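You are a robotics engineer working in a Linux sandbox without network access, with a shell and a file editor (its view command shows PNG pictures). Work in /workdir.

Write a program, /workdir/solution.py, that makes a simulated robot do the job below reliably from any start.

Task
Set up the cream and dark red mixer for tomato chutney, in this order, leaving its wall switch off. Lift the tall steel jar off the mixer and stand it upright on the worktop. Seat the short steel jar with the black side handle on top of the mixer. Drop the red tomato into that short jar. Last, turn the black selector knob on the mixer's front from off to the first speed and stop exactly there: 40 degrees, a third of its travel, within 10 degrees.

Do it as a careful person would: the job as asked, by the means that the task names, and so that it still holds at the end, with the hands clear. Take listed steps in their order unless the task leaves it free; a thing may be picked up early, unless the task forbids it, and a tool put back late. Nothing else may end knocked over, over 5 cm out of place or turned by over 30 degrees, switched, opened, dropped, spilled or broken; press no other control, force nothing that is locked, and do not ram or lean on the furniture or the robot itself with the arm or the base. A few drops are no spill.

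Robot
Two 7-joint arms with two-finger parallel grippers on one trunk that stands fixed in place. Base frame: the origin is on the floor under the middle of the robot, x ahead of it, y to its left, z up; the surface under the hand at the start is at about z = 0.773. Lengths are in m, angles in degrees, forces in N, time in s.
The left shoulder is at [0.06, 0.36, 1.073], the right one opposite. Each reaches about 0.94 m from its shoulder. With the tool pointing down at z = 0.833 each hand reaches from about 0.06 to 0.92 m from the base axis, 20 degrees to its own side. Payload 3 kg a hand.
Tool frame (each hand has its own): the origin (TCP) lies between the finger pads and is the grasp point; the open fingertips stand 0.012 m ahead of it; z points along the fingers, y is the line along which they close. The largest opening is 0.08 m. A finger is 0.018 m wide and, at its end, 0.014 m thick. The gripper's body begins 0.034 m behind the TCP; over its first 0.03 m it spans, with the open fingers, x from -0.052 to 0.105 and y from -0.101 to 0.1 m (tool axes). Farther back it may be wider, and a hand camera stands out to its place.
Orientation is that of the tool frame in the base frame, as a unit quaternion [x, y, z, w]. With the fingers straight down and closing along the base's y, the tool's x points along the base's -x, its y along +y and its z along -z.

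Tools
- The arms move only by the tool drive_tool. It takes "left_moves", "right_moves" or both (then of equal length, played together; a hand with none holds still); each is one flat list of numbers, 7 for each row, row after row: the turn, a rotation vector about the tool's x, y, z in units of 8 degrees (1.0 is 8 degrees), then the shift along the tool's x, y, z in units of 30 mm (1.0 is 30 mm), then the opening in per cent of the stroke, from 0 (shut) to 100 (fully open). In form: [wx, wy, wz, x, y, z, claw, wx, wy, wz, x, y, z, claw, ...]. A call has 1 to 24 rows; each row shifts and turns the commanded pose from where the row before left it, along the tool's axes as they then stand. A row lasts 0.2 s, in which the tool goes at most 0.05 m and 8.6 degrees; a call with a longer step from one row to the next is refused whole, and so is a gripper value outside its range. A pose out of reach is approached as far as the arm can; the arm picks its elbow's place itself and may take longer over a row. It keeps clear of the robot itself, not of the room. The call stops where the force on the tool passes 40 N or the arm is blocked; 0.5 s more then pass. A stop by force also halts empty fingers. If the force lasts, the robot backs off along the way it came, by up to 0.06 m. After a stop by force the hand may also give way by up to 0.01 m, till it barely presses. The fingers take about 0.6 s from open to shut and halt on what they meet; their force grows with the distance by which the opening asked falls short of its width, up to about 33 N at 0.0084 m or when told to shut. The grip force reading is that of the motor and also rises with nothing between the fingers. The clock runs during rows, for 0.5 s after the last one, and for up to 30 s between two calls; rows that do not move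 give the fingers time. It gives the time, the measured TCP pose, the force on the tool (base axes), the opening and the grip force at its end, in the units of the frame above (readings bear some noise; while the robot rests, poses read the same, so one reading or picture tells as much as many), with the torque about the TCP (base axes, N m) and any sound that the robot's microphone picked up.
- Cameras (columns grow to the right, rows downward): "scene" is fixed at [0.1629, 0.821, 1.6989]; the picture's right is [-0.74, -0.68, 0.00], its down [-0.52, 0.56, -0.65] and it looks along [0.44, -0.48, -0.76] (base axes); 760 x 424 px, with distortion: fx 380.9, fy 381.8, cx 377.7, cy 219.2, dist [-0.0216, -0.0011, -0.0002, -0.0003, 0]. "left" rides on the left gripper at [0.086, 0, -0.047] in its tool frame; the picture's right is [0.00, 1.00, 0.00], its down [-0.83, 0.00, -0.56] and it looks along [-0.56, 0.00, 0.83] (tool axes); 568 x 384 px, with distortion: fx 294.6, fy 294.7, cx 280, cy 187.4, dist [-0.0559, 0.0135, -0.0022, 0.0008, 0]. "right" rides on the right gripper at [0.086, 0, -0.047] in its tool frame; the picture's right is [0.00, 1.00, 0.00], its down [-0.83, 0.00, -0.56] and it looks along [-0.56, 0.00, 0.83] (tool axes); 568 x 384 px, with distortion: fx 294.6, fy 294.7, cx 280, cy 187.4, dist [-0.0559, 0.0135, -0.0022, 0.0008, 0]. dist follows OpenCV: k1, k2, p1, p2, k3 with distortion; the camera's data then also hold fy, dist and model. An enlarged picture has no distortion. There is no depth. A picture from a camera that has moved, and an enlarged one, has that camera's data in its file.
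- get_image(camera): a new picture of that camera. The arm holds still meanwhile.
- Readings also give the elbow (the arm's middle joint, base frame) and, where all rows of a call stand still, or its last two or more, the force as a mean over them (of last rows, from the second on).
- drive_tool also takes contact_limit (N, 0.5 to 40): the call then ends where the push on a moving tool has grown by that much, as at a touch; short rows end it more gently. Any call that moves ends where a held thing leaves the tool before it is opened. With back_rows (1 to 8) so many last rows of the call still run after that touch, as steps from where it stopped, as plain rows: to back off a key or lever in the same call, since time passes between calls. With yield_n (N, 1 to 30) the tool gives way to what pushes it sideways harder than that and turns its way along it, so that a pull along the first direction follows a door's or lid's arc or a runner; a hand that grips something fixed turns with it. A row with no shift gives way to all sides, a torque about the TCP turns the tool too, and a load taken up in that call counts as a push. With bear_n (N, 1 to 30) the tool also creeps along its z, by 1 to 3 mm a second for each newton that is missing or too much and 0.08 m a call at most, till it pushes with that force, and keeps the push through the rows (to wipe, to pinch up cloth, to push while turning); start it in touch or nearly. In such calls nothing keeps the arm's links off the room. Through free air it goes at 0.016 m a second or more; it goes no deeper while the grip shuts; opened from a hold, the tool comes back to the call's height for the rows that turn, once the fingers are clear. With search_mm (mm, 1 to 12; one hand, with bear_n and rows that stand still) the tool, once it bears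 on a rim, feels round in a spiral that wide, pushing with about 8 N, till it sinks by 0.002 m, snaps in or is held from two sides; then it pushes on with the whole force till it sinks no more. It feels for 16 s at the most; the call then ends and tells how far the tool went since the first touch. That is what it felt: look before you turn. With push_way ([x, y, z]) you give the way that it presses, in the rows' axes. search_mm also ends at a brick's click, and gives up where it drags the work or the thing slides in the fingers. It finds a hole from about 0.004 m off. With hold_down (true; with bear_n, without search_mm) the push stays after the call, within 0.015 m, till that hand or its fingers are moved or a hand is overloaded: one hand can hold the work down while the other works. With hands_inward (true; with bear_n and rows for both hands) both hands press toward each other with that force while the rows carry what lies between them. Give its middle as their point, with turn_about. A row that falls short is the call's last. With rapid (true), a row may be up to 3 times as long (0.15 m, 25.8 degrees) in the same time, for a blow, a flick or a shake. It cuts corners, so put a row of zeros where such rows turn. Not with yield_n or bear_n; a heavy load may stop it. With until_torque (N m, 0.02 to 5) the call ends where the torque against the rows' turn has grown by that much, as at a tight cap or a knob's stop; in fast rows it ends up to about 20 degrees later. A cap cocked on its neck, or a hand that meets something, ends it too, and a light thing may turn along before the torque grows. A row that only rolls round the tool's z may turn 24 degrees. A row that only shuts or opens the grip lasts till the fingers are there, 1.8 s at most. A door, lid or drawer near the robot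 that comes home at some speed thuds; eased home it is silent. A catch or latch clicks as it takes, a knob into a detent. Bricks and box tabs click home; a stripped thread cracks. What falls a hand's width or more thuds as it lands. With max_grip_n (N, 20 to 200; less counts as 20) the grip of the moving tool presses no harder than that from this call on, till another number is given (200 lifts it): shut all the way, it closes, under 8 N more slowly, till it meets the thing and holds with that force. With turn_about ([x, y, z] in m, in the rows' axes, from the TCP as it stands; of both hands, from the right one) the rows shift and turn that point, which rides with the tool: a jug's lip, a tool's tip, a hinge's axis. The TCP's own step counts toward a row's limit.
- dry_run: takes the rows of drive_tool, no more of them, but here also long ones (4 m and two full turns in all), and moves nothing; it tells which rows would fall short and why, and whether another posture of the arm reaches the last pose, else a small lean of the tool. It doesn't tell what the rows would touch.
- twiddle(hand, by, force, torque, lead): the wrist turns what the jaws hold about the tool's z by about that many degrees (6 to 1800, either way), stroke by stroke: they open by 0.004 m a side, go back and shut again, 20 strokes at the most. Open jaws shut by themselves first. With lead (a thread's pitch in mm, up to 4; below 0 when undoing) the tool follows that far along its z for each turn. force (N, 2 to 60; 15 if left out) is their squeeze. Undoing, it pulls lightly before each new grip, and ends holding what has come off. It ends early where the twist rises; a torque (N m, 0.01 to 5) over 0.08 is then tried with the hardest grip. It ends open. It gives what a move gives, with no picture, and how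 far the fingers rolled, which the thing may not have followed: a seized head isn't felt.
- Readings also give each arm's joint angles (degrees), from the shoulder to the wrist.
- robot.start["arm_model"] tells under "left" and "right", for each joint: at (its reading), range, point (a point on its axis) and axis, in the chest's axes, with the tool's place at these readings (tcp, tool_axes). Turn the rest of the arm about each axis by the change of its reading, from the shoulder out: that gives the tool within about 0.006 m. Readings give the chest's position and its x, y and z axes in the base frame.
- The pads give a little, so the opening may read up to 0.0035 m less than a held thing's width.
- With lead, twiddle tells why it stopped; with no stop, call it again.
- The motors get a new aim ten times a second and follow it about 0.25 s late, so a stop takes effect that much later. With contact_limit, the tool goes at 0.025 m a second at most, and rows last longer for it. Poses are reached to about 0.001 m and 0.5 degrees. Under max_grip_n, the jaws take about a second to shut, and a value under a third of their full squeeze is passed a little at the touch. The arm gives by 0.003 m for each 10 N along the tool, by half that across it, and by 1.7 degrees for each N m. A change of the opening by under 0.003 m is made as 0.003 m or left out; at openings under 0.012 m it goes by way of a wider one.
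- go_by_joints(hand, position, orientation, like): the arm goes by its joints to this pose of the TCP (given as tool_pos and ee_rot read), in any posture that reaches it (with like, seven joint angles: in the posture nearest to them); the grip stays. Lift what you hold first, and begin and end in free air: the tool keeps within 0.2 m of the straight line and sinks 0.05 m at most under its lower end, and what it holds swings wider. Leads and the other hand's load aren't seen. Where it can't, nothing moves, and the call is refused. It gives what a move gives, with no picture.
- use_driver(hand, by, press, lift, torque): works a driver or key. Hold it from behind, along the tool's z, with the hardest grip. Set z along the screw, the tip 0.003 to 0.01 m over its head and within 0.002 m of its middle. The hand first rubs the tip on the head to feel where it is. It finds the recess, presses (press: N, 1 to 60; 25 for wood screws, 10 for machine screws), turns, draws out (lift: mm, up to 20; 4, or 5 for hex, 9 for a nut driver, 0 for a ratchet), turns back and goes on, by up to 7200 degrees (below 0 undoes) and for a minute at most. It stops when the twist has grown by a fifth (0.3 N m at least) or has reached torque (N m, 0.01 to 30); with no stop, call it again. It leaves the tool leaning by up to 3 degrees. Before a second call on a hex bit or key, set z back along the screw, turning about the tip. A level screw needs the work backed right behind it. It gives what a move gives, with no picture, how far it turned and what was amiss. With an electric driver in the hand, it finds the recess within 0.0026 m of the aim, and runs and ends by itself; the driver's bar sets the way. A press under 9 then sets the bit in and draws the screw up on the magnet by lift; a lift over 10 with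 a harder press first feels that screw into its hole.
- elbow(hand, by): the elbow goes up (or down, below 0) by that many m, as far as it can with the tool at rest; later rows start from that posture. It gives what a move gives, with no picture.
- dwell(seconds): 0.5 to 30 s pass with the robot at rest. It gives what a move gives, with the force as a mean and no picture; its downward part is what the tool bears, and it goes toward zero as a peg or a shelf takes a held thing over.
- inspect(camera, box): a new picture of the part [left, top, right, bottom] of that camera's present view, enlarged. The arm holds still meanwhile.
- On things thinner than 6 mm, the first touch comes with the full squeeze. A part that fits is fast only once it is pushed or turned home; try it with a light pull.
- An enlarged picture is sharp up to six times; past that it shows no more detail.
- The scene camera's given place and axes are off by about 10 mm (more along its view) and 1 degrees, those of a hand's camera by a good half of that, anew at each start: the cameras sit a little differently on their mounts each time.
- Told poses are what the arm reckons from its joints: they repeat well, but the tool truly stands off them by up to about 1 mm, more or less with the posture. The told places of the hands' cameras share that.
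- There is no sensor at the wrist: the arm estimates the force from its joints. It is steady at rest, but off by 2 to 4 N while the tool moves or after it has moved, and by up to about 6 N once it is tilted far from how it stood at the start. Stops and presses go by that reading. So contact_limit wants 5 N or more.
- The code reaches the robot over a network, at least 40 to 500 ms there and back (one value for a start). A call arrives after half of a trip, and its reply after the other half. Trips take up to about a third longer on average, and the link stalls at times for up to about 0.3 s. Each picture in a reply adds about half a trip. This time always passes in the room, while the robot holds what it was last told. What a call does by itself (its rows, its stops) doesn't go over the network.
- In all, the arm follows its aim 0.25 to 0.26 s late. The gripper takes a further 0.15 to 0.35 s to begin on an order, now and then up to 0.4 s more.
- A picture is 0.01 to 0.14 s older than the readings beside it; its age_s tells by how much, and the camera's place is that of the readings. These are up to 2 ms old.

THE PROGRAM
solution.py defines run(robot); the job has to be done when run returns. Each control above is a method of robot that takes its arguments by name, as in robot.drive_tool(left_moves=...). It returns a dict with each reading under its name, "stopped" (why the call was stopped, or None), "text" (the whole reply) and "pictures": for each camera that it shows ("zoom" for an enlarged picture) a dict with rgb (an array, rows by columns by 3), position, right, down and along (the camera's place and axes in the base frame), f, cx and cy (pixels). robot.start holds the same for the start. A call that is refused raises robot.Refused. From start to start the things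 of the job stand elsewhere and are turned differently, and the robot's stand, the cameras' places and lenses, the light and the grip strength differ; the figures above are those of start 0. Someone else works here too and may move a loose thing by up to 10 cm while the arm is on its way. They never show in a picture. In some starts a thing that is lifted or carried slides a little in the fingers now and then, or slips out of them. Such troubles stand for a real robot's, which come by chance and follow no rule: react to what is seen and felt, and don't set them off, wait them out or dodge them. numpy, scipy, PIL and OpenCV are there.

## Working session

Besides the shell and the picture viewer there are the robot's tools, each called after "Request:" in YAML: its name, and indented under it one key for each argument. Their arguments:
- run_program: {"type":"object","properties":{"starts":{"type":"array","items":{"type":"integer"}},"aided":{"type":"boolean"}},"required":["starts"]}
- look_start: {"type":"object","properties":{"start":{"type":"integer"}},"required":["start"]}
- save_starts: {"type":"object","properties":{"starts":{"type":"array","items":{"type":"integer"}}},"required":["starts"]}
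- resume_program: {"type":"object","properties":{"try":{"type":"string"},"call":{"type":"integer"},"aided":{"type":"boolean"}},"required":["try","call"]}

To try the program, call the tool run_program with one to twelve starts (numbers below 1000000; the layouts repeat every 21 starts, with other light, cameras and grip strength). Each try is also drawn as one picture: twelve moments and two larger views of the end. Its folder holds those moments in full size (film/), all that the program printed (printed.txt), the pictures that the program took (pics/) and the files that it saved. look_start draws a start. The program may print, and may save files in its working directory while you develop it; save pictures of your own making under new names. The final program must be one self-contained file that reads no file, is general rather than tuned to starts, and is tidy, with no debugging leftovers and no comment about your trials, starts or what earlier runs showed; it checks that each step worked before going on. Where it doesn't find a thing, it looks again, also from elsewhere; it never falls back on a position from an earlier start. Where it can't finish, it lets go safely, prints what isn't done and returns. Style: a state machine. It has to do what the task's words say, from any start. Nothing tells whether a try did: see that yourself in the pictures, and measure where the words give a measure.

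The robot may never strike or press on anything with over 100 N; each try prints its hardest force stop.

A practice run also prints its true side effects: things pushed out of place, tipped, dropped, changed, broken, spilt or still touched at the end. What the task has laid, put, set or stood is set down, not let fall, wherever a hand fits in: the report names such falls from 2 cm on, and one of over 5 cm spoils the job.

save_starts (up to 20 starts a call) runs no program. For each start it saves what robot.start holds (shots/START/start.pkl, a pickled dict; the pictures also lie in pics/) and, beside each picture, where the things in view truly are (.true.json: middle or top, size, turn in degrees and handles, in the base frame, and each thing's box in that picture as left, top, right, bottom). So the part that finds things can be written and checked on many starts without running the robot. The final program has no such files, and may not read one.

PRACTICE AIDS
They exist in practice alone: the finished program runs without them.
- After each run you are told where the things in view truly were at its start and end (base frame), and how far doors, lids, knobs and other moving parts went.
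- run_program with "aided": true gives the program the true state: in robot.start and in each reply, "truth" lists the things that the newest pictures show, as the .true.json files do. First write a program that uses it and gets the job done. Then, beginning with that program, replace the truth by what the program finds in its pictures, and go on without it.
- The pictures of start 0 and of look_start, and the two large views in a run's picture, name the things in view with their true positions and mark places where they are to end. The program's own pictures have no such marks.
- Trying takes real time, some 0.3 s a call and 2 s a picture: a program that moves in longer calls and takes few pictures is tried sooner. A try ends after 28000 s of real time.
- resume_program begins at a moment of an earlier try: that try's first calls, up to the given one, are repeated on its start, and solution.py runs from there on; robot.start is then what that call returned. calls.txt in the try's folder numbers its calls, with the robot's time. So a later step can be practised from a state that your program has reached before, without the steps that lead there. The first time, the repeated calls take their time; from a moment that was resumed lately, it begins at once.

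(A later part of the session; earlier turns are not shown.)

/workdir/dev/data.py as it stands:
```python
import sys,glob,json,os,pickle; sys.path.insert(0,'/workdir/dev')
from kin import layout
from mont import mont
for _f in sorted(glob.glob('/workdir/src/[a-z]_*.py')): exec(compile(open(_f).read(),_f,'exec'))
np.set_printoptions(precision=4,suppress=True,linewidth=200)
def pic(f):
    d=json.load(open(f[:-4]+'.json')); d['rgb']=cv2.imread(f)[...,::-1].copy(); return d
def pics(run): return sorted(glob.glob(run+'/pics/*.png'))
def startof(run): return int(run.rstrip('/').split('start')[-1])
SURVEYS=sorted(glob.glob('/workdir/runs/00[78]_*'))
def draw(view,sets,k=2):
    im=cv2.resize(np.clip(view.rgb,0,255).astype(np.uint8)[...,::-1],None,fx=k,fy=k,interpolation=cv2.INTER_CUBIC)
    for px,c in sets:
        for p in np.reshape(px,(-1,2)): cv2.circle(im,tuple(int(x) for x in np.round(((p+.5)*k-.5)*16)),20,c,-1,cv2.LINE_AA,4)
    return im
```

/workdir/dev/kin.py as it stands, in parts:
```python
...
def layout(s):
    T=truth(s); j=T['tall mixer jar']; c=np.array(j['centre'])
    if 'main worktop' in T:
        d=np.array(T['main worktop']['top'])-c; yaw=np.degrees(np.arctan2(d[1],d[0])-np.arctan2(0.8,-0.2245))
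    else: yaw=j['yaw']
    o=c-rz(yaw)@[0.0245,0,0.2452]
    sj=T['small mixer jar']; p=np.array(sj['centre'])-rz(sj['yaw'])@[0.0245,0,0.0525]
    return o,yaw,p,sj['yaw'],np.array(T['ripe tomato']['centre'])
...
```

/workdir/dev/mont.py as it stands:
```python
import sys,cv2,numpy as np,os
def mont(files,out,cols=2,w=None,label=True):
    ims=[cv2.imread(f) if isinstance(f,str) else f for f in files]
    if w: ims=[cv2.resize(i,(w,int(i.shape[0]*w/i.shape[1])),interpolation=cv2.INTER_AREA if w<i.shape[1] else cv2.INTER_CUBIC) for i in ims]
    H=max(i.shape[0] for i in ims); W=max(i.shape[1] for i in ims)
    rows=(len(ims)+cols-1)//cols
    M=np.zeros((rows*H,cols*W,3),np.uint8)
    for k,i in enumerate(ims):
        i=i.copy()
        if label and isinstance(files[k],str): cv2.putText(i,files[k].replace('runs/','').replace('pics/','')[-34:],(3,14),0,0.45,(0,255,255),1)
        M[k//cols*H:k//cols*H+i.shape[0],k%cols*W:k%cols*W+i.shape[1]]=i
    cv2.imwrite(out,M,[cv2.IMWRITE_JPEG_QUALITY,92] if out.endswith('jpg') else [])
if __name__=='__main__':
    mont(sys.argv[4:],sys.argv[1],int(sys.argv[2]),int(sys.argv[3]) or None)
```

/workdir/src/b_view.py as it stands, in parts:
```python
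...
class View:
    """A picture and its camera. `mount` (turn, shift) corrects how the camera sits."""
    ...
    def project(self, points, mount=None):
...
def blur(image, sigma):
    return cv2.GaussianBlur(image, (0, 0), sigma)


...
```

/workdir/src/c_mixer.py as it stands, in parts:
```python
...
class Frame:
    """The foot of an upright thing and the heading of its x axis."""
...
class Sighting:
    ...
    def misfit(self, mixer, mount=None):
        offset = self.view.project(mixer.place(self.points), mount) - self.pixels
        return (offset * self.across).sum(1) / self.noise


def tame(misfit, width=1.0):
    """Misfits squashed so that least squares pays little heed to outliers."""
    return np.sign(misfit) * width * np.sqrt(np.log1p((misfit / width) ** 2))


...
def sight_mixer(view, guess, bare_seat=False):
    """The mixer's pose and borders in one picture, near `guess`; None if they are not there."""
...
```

```bash
cd /workdir && cat >> dev/data.py <<'E'
def calibrated(run):
    """mount from the true mixer pose"""
    f=run+'/mount.npy'; o,yaw,*_=layout(startof(run)%21); m=Frame(o,yaw)
    c='/workdir/view/mount_'+os.path.basename(run)+'.npy'
    if os.path.exists(c): return m,np.load(c)
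    mt=np.zeros(6); S=[r[1] for r in (sight_mixer(View(pic(f),mt),m) for f in [f for f in pics(run) if 'zoom' in f][:4]) if r]
    for w in (8,1): mt[:]=0.007*least_squares(lambda x:np.concatenate([tame(s.misfit(m,0.007*x),w) for s in S]+[2*x]),mt/0.007).x
    np.save(c,mt); return m,mt
E
cat > dev/t_sweep.py <<'E'
from data import *
import time
def sweep(views,m,ref):
    H=np.r_[0,np.arange(0.02,0.39,0.012)]
    u,v=np.meshgrid(np.arange(0,ref.size[0],2)+.5,np.arange(0,ref.size[1],2)+.5); px=np.stack([u,v],-1)
    rays=ref.rays(px).reshape(*u.shape,3)
    def tex(w):
        g=np.log(w.grey+15); t=np.tanh((blur(g,1.3)-blur(g,6))/0.15)
        t[285:,:175]=np.nan; t[285:,375:]=np.nan
        return t
    T=[tex(w) for w in views]; t0=cv2.remap(tex(ref),px.astype(np.float32),None,cv2.INTER_LINEAR); C=[]
    for h in H:
        P=ref.at+rays*(m.origin[2]+h-ref.at[2])/rays[...,2:]; cs=[]
        for w,t in zip(views,T):
            if w is ref: continue
            a=cv2.remap(t,w.project(P).astype(np.float32),None,cv2.INTER_LINEAR,borderValue=np.nan)
            bad=np.isnan(a+t0); a=np.where(bad,0,a); b=np.where(bad,0,t0)
            n=2*blur(a*b,3)/(blur(a*a+b*b,3)+0.004); cs.append(np.where(blur(bad.astype(np.float32),2)>0.1,0,n))
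        cs=np.sort(cs,0); C.append(cs[-2:].mean(0))
    C=np.array(C); return H,C,rays
ims=[]
for run in [SURVEYS[i] for i in (3,5,8,13)]:
    m,mt=calibrated(run); V=[View(pic(f),mt) for f in pics(run)[10:]]
    for k in (1,3):
        t=time.time(); H,C,rays=sweep(V,m,V[k]); h=H[C.argmax(0)]; best=C.max(0)
        im=cv2.applyColorMap((h/0.38*255).astype(np.uint8),cv2.COLORMAP_TURBO); im[best<0.75]=128
        ims+=[cv2.resize(np.clip(255*(V[k].rgb/255)**.6,0,255).astype(np.uint8)[...,::-1],(398,269)),cv2.resize(im,(398,269),interpolation=0)]
print(time.time()-t)
mont(ims,'/workdir/view/a.jpg',4)
E
cd dev; time python3 t_sweep.py
```

```text
0.46303582191467285
real	0m6.206s
user	0m6.025s
sys	0m0.217s
```

View /workdir/view/a.jpg

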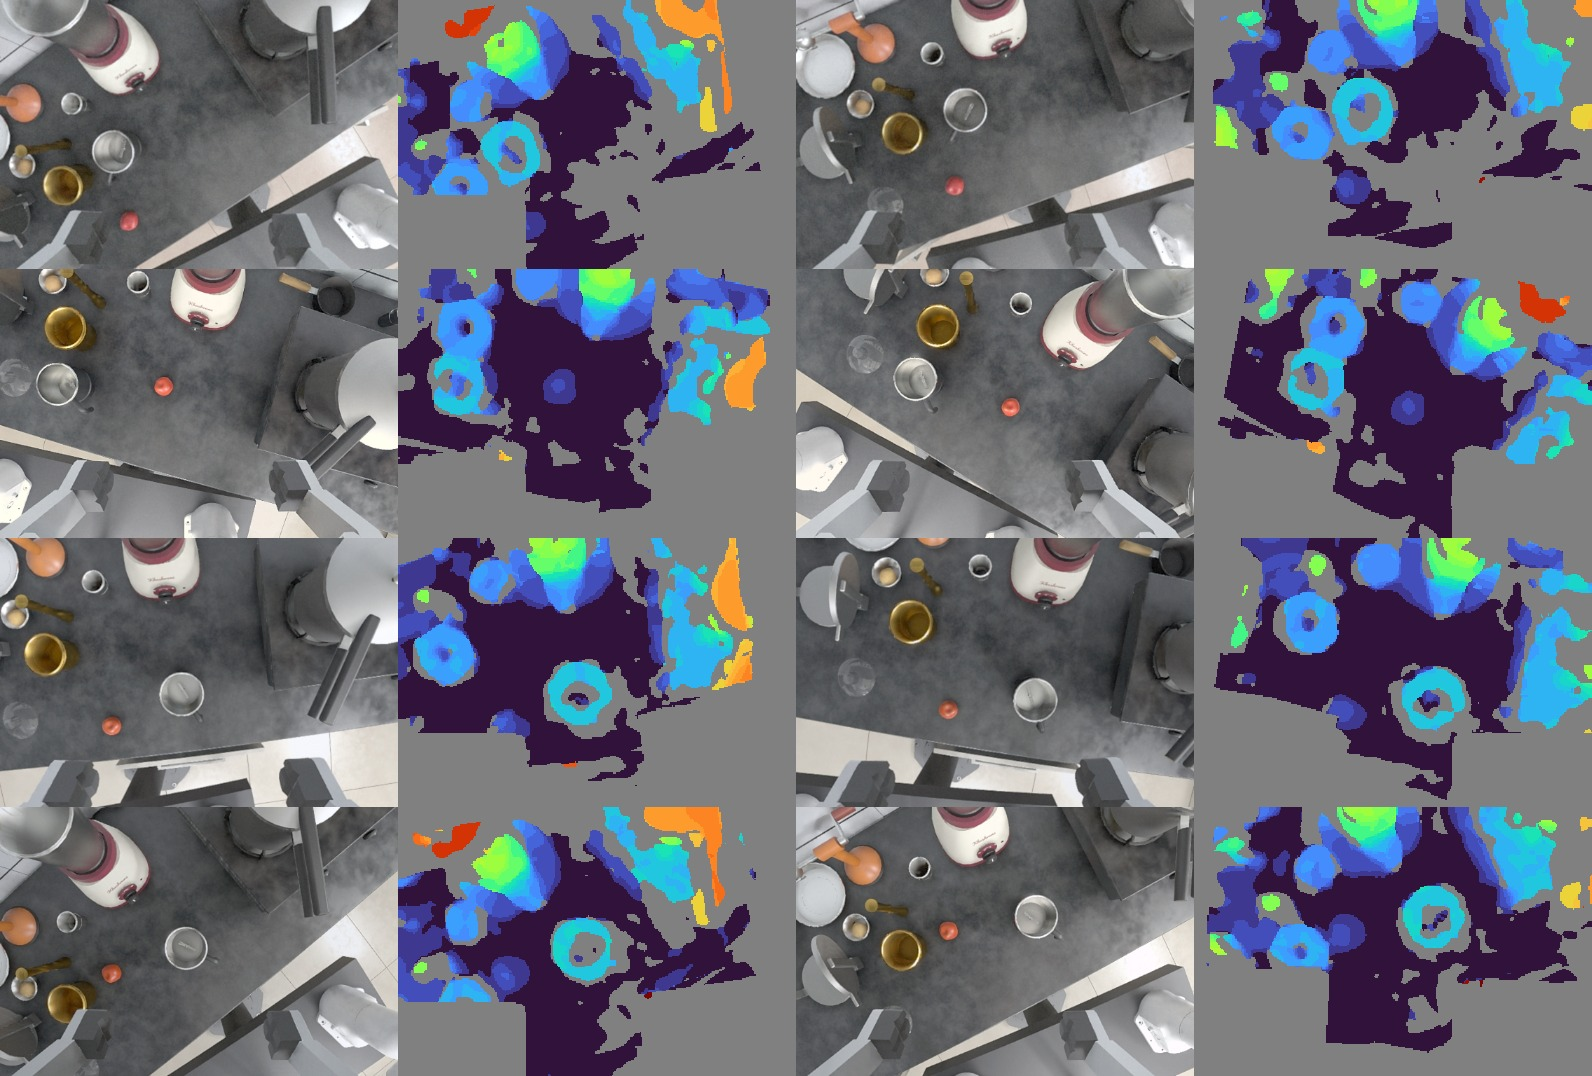

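```bash
cd /workdir && ls -la . src dev runs && cat src/a_base.py
```

```text
.:
total 48
drwxr-xr-x  9 agent agent  4096 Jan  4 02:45 .
drwxr-xr-x 22 root  root   4096 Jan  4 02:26 ..
drwxr-xr-x  2 agent agent  4096 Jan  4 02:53 dev
drwxr-xr-x  2 agent agent  4096 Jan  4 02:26 pics
drwxr-xr-x 20 agent agent  4096 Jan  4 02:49 runs
drwxr-xr-x 23 agent agent  4096 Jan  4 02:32 shots
-rw-r--r--  1 agent agent 10601 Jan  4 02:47 solution.py
drwxr-xr-x  2 agent agent  4096 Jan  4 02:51 src
drwxr-xr-x  3 agent agent  4096 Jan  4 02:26 start0
drwxr-xr-x  2 agent agent  4096 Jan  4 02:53 view

dev:
total 64
drwxr-xr-x 2 agent agent 4096 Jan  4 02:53 .
drwxr-xr-x 9 agent agent 4096 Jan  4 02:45 ..
-rw-r--r-- 1 agent agent 1376 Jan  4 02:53 data.py
-rw-r--r-- 1 agent agent  982 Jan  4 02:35 e1.py
-rw-r--r-- 1 agent agent  789 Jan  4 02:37 e2.py
-rw-r--r-- 1 agent agent 1498 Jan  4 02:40 e3.py
-rw-r--r-- 1 agent agent 1197 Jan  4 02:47 e4.py
-rw-r--r-- 1 agent agent 2264 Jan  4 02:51 fitmodel.py
-rw-r--r-- 1 agent agent 2713 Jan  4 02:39 kin.py
-rw-r--r-- 1 agent agent 3957 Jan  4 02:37 lib0.py
-rw-r--r-- 1 agent agent 1010 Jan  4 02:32 lst.py
-rw-r--r-- 1 agent agent  882 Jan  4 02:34 mont.py
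-rw-r--r-- 1 agent agent 1129 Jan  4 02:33 rel.py
-rw-r--r-- 1 agent agent 1087 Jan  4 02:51 t_mixer.py
-rw-r--r-- 1 agent agent 1542 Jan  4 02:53 t_sweep.py
-rw-r--r-- 1 agent agent 1102 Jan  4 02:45 t_views.py

runs:
total 80
drwxr-xr-x 20 agent agent 4096 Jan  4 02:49 .
drwxr-xr-x  9 agent agent 4096 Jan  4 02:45 ..
drwxr-xr-x  4 agent agent 4096 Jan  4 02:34 003_start18
drwxr-xr-x  4 agent agent 4096 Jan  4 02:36 004_start4
drwxr-xr-x  4 agent agent 4096 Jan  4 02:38 005_start4
drwxr-xr-x  4 agent agent 4096 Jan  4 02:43 006_start4
drwxr-xr-x  4 agent agent 4096 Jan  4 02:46 007_start0
drwxr-xr-x  4 agent agent 4096 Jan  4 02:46 007_start10
drwxr-xr-x  4 agent agent 4096 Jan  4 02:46 007_start3
drwxr-xr-x  4 agent agent 4096 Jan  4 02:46 007_start9
drwxr-xr-x  4 agent agent 4096 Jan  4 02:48 008_start22
drwxr-xr-x  4 agent agent 4096 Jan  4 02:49 008_start23
drwxr-xr-x  4 agent agent 4096 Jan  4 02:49 008_start26
drwxr-xr-x  4 agent agent 4096 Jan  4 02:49 008_start27
drwxr-xr-x  4 agent agent 4096 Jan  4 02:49 008_start28
drwxr-xr-x  4 agent agent 4096 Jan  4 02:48 008_start29
drwxr-xr-x  4 agent agent 4096 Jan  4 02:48 008_start33
drwxr-xr-x  4 agent agent 4096 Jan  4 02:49 008_start35
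drwxr-xr-x  4 agent agent 4096 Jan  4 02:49 008_start36
drwxr-xr-x  4 agent agent 4096 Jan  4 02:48 008_start41

src:
total 32
drwxr-xr-x 2 agent agent 4096 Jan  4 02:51 .
drwxr-xr-x 9 agent agent 4096 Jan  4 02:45 ..
-rw-r--r-- 1 agent agent 5447 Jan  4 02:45 a_base.py
-rw-r--r-- 1 agent agent 4673 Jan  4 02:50 b_view.py
-rw-r--r-- 1 agent agent 5592 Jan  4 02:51 c_mixer.py
import cv2
import numpy as np
from scipy import ndimage
from scipy.optimize import least_squares
from scipy.spatial.transform import Rotation

UP = np.array([0.0, 0.0, 1.0])
STROKE = 0.08
CAMERA_AT = np.array([0.086, 0.0, -0.047])
CAMERA_TILT = 34.2


# ---------------------------------------------------------------- geometry

def turn(axis, degrees):
    """Rotation matrices about a unit axis; axes and angles broadcast."""
    vector = np.radians(degrees)[..., None] * np.asarray(axis, float)
    matrix = Rotation.from_rotvec(vector.reshape(-1, 3)).as_matrix()
    return matrix.reshape(vector.shape + (3,))


def attitude(heading, pitch, roll=0.0):
    """Tool axes for fingers that point `pitch` below level; at roll 180 the camera is on top."""
    return turn(UP, heading) @ turn([0, 1, 0], np.add(pitch, 90.0)) @ turn(UP, roll)


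def level(heading):
    angle = np.radians(heading)
    return np.stack([np.cos(angle), np.sin(angle), 0 * angle], -1)


def bearing(vector):
    return np.degrees(np.arctan2(vector[..., 1], vector[..., 0]))


def wrap(degrees):
    return (degrees + 180.0) % 360.0 - 180.0


def norm(vector):
    return np.linalg.norm(vector, axis=-1)


def unit(vector):
    return vector / np.maximum(norm(vector), 1e-9)[..., None]


def rotation_vector(matrix):
    return Rotation.from_matrix(matrix.reshape(-1, 3, 3)).as_rotvec().reshape(matrix.shape[:-1])


def combinations(*axes):
    return [grid.ravel() for grid in np.meshgrid(*axes, indexing="ij")]


def viewing_pose(target, distance, heading, dip, roll):
    """The tool pose whose camera looks at `target` from `distance` away, `dip` below level."""
    camera = attitude(heading, dip, roll)
    axes = camera @ turn([0, 1, 0], CAMERA_TILT)
    return target - np.asarray(distance)[..., None] * camera[..., 2] - axes @ CAMERA_AT, axes


# ---------------------------------------------------------------- arm model

class Chain:
    """Kinematics of one arm, for many postures at once (radians)."""

    def __init__(self, start, hand):
        model = start["arm_model"][hand]
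        chest, origin = np.array(start["chest axes"]), np.array(start["chest position"])
        self.zero = np.radians(model["at"])
        self.low, self.high = np.radians(model["range"]).T
        self.points = np.array(model["point"]) @ chest + origin
        self.axes = unit(np.array(model["axis"]) @ chest)
        self.tcp = np.array(model["tcp"]) @ chest + origin
        self.tool = (np.array(model["tool_axes"]) @ chest).T
        self.shoulder = self.points[0]

    def forward(self, q):
        """TCP, tool axes, and a point and the axis of each joint."""
        steps = turn(self.axes, np.degrees(q - self.zero))
        spin, shift = np.broadcast_to(np.eye(3), q.shape[:-1] + (3, 3)), 0.0
        points, axes = [], []
        for i, point in enumerate(self.points):
            points.append(spin @ point + shift)
            axes.append(spin @ self.axes[i])
            spin = spin @ steps[..., i, :, :]
            shift = points[-1] - spin @ point
        return spin @ self.tcp + shift, spin @ self.tool, np.stack(points, -2), np.stack(axes, -2)

    def approach(self, q, position, axes, rounds, tidy=0.0):
        """Least joint motion towards the poses; `tidy` also draws the elbow upright."""
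        for _ in range(rounds):
            tcp, tool, points, spins = self.forward(q)
            twist = rotation_vector(axes @ np.swapaxes(tool, -1, -2))
            error = np.concatenate([position - tcp, 0.2 * twist], -1)
            columns = np.concatenate([np.cross(spins, tcp[..., None, :] - points), 0.2 * spins], -1)
            jacobian = np.swapaxes(columns, -1, -2)
            wish = -tidy * q * [0, 0, 1, 0, 0, 0, 0]
            rest = error[..., None] - jacobian @ wish[..., None]
            step = wish + (columns @ np.linalg.solve(jacobian @ columns + 1e-4 * np.eye(6), rest))[..., 0]
            step /= np.maximum(1.0, np.abs(step).max(-1, keepdims=True) / 0.5)
            q = np.clip(q + step, self.low, self.high)
        return q, norm(error)

    def ease(self, q, error=0.0):
        """Degrees left to the nearest joint stop, straight elbow or straight wrist."""
        room = np.degrees(np.minimum(q - self.low, self.high - q).min(-1))
        room = np.minimum(room, np.degrees(q[..., 3]) - 27.0)
        room = np.minimum(room, np.degrees(q[..., 5]))
        return np.where(error < 0.002, room, -90.0)

    def solve(self, position, axes):
        """The easiest elbow-up posture for each pose, and its ease."""
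        rolls = np.radians([-170.0, -70.0, 30.0])
        q = np.tile(np.radians([0.0, 10, 0, 100, 0, 70, 0]), (len(rolls), len(position), 1))
        q[..., 0] = self.axes[0, 2] * np.radians(bearing(position - self.shoulder))
        q[..., 6] = rolls[:, None]
        q, _ = self.approach(q, position, axes, 14, tidy=0.7)
        q, error = self.approach(q, position, axes, 4)
        ease = self.ease(q, error)
        best = ease.argmax(0), np.arange(len(position))
        return q[best], ease[best]

    def follow(self, q, positions, axes):
        """Postures along paths [path, step], and the least ease on each path."""
        postures, ease = [], np.inf
        for k in range(positions.shape[1]):
            q, error = self.approach(q, positions[:, k], axes[:, k], 4)
            postures.append(q)
            ease = np.minimum(ease, self.ease(q, error))
        return np.stack(postures, 1), ease
```

```bash
cd /workdir && cat src/b_view.py src/c_mixer.py
```

```text
# ---------------------------------------------------------------- pictures

class View:
    """A picture and its camera. `mount` (turn, shift) corrects how the camera sits."""

    def __init__(self, picture, mount):
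        self.rgb = np.asarray(picture["rgb"], np.float32)
        self.told_at = np.array(picture["position"], float)
        self.told_axes = np.array([picture[name] for name in ("right", "down", "along")], float)
        self.focal = np.array([picture["f"], picture.get("fy", picture["f"])], float)
        self.middle = np.array([picture["cx"], picture["cy"]], float)
        self.lens = np.array(picture.get("dist", np.zeros(5)), float)
        self.size = np.array(self.rgb.shape[1::-1])
        self.mount = mount
        self.grey = self.rgb.mean(2)
        spread = np.ptp(self.rgb, axis=2) / (self.rgb.max(2) + 1.0)
        neutral = (spread < 0.35) & (self.grey > 25) & (self.grey < 240)
        cast = self.rgb[neutral].mean(0) if neutral.any() else np.ones(3)
        self.rgb = self.rgb * (cast.mean() / cast).astype(np.float32)
        self.red = self.rgb[..., 0] - self.rgb[..., 1]

    def camera(self, mount=None):
        mount = self.mount if mount is None else mount
        axes = Rotation.from_rotvec(mount[:3]).as_matrix() @ self.told_axes
        return self.told_at + mount[3:] @ self.told_axes, axes

    @property
    def at(self):
        return self.camera()[0]

    def project(self, points, mount=None):
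        at, axes = self.camera(mount)
        local = (points - at) @ axes.T
        depth = np.maximum(local[..., 2], 1e-3)
        x, y = np.clip(local[..., 0] / depth, -1.6, 1.6), np.clip(local[..., 1] / depth, -1.6, 1.6)
        k1, k2, p1, p2, k3 = self.lens
        r = x * x + y * y
        radial = 1 + r * (k1 + r * (k2 + r * k3))
        bent = [x * radial + 2 * p1 * x * y + p2 * (r + 2 * x * x),
                y * radial + p1 * (r + 2 * y * y) + 2 * p2 * x * y]
        return self.middle + self.focal * np.stack(bent, -1)

    def rays(self, pixels):
        flat = (np.reshape(pixels, (-1, 1, 2)) - self.middle) / self.focal
        flat = cv2.undistortPoints(flat, np.eye(3), self.lens)[:, 0]
        return unit(np.c_[flat, np.ones(len(flat))] @ self.camera()[1])

    def on_level(self, pixels, height):
        rays = self.rays(pixels)
        return self.at + rays * (height - self.at[2]) / np.minimum(rays[:, 2:], -1e-3)

    def scale(self, point):
        """Pixels to the metre at a point."""
        at, axes = self.camera()
        return self.focal[0] / max((point - at) @ axes[2], 0.02)

    def inside(self, pixels, border=2):
        return ((pixels >= border) & (pixels <= self.size - 1 - border)).all(-1)


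def sample(image, pixels):
    return ndimage.map_coordinates(image, [pixels[..., 1], pixels[..., 0]], order=1, mode="nearest")


def blur(image, sigma):
    return cv2.GaussianBlur(image, (0, 0), sigma)


def circle(radius, height, count=72):
    """Points of a level circle about the z axis, with their tangents."""
    around = np.arange(count) * 360.0 / count
    return radius * level(around) + height * UP, level(around + 90.0)


def cross_sections(view, points, tangents, reach):
    """Pixel rows that cross a curve from its left to its right, as the camera sees it."""
    pixels = view.project(points)
    along = unit(view.project(points + 1e-4 * tangents) - pixels)
    across = np.stack([-along[:, 1], along[:, 0]], -1)
    half = max(reach * view.scale(points.mean(0)), 3.0)
    offsets = np.linspace(-half, half, 2 * int(2 * half) + 1)
    return pixels[:, None] + offsets[:, None] * across[:, None], across


def peaks(view, sections, response, least):
    """The sub-pixel peak of each cross section, and whether it is a clear one."""
    rows = np.arange(len(response))
    best = response[:, 1:-1].argmax(1) + 1
    before, top, after = (response[rows, best + k] for k in (-1, 0, 1))
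    part = np.clip(0.5 * (after - before) / np.maximum(2 * top - before - after, 1e-6), -1, 1)
    pixels = sections[rows, best] + part[:, None] * (sections[:, 1] - sections[:, 0])
    return pixels, (top > least) & (top >= before) & (top >= after) & view.inside(pixels, 4)


def red_to_cream(view, points, tangents, reach):
    """Where the picture changes from red, on a curve's left, to cream on its right."""
    sections, across = cross_sections(view, points, tangents, reach)
    rise, fall = (ndimage.gaussian_filter1d(sample(image, sections), 2.0, order=1, mode="nearest")
                  for image in (view.rgb[..., 1], -view.red))
    pixels, clear = peaks(view, sections, np.sqrt(np.maximum(rise, 0) * np.maximum(fall, 0)), 2.0)
    return pixels, across, clear


# ---------------------------------------------------------------- the mixer

SEAT_HEIGHT = 0.160
SEAT_RADIUS = 0.056
COLLAR_RADIUS = 0.0678
COLLAR_TOP = 0.182
KNOB_HEIGHT = 0.068


class Frame:
    """The foot of an upright thing and the heading of its x axis."""

    def __init__(self, origin, heading):
        self.origin, self.heading = np.array(origin, float), float(heading)
        self.axes = turn(UP, self.heading)

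    def place(self, local):
        return self.origin + np.asarray(local, float) @ self.axes.T

    def local(self, points):
        return (points - self.origin) @ self.axes


def mixer_borders(bare_seat):
    """Red-to-cream borders of the mixer (x runs front to back): points, tangents, facing."""
    collar, collar_way = circle(COLLAR_RADIUS, SEAT_HEIGHT)
    square, _ = circle(1.0, 0.0)
    band = 0.1009 * square / (np.abs(square) ** 2.8).sum(1, keepdims=True) ** (1 / 2.8)
    band_way = unit(np.roll(band, 1, 0) - np.roll(band, -1, 0))
    spoke = circle(1.0, 0.0, 36)[0][:, ::-1]
    dial_way = np.cross([-1, 0, 0], spoke)
    curves = [(collar, collar_way, np.cross(collar_way, UP)),
              (band + 0.032 * UP, band_way, np.cross(UP, band_way)),
              (0.0304 * spoke + [-0.0934, 0, KNOB_HEIGHT], dial_way, spoke),
              (0.0297 * spoke + [-0.0990, 0, KNOB_HEIGHT], dial_way, -spoke)]
    if bare_seat:
        seat, seat_way = circle(SEAT_RADIUS, SEAT_HEIGHT)
        curves.append((seat, -seat_way, np.cross(UP, seat_way) + 0.1 * UP))
    return [np.concatenate(part) for part in zip(*curves)]


def facing_borders(view, mixer, bare_seat=False):
    points, tangents, facing = mixer_borders(bare_seat)
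    seen = (facing * unit(mixer.local(view.at) - points)).sum(1) > 0.12
    return points[seen], tangents[seen]


def match_mixer(view, guess, span, step, turns, bare_seat=False):
    """The mixer pose on a grid round `guess` that suits the picture best, and its score."""
    dx, dy = combinations(*(np.arange(-half, half + 1e-6, step) for half in span))
    shifts = np.stack([dx, dy, 0 * dx], 1)[:, None]
    gap = max(1.5, 0.7 * step * view.scale(guess.origin))
    red, green = blur(view.red, 0.4 * gap), blur(view.rgb[..., 1], 0.4 * gap)
    best = guess, 0.0
    for extra in turns:
        mixer = Frame(guess.origin, guess.heading + extra)
        points, tangents = facing_borders(view, mixer, bare_seat)
        pixels = view.project(mixer.place(points) + shifts)
        along = unit(view.project(mixer.place(points + 1e-4 * tangents) + shifts) - pixels)
        across = gap * np.stack([-along[..., 1], along[..., 0]], -1)
        fall = (sample(red, pixels - across) - sample(red, pixels + across)) / 25.0
        rise = (sample(green, pixels + across) - sample(green, pixels - across)) / 60.0
        score = (np.clip(np.minimum(fall, rise), 0, 1) * view.inside(pixels)).mean(1)
        if score.max() > best[1]:
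            best = Frame(mixer.origin + shifts[score.argmax(), 0], mixer.heading), score.max()
    return best


class Sighting:
    """Border points of the mixer that were found in one picture."""

    def __init__(self, view, mixer, reach, bare_seat):
        points, tangents = facing_borders(view, mixer, bare_seat)
        pixels, across, clear = red_to_cream(view, mixer.place(points), tangents @ mixer.axes.T, reach)
        self.view, self.points = view, points[clear]
        self.pixels, self.across = pixels[clear], across[clear]
        self.noise = max(0.0005 * view.scale(mixer.origin + 0.1 * UP), 0.5)

    def misfit(self, mixer, mount=None):
        offset = self.view.project(mixer.place(self.points), mount) - self.pixels
        return (offset * self.across).sum(1) / self.noise


def tame(misfit, width=1.0):
    """Misfits squashed so that least squares pays little heed to outliers."""
    return np.sign(misfit) * width * np.sqrt(np.log1p((misfit / width) ** 2))


def fit_mixer(sightings, guess, mount=None, width=1.0):
    """The mixer pose that suits the sightings; given a `mount`, that is calibrated as well."""
    def misfits(x):
        mixer = Frame(guess.origin + 0.01 * x[:3], guess.heading + 5.0 * x[3])
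        trial = None if mount is None else 0.007 * x[4:]
        return np.concatenate([tame(s.misfit(mixer, trial), width) for s in sightings]
                              + [0.3 * x[:4], 2.0 * x[4:]])

    x = least_squares(misfits, np.zeros(4) if mount is None else np.r_[np.zeros(4), mount / 0.007]).x
    if mount is not None:
        mount[:] = 0.007 * x[4:]
    return Frame(guess.origin + 0.01 * x[:3], guess.heading + 5.0 * x[3])


def sight_mixer(view, guess, bare_seat=False):
    """The mixer's pose and borders in one picture, near `guess`; None if they are not there."""
    mixer, _ = match_mixer(view, guess, (0.12, 0.12), 0.008, [0], bare_seat)
    mixer, _ = match_mixer(view, mixer, (0.012, 0.012), 0.003, np.arange(-20, 21, 4), bare_seat)
    for reach in (0.006, 0.004, 0.003):
        sighting = Sighting(view, mixer, reach, bare_seat)
        mixer = fit_mixer([sighting], mixer, width=3.0)
    return (mixer, sighting) if (np.abs(sighting.misfit(mixer)) < 3.0).sum() >= 30 else None


def find_mixer(views, worktop):
    """A first pose of the mixer from any pictures that may show it."""
    middle = Frame([0.8, 0.0, worktop], 0.0)
    matches = [(*match_mixer(view, middle, (0.3, 0.75), 0.012, [0]), view) for view in views]
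    for mixer, score, view in sorted(matches, key=lambda match: -match[1]):
        seen = sight_mixer(view, mixer) if score > 0.15 else None
        if seen:
            return seen[0]
    return None
```

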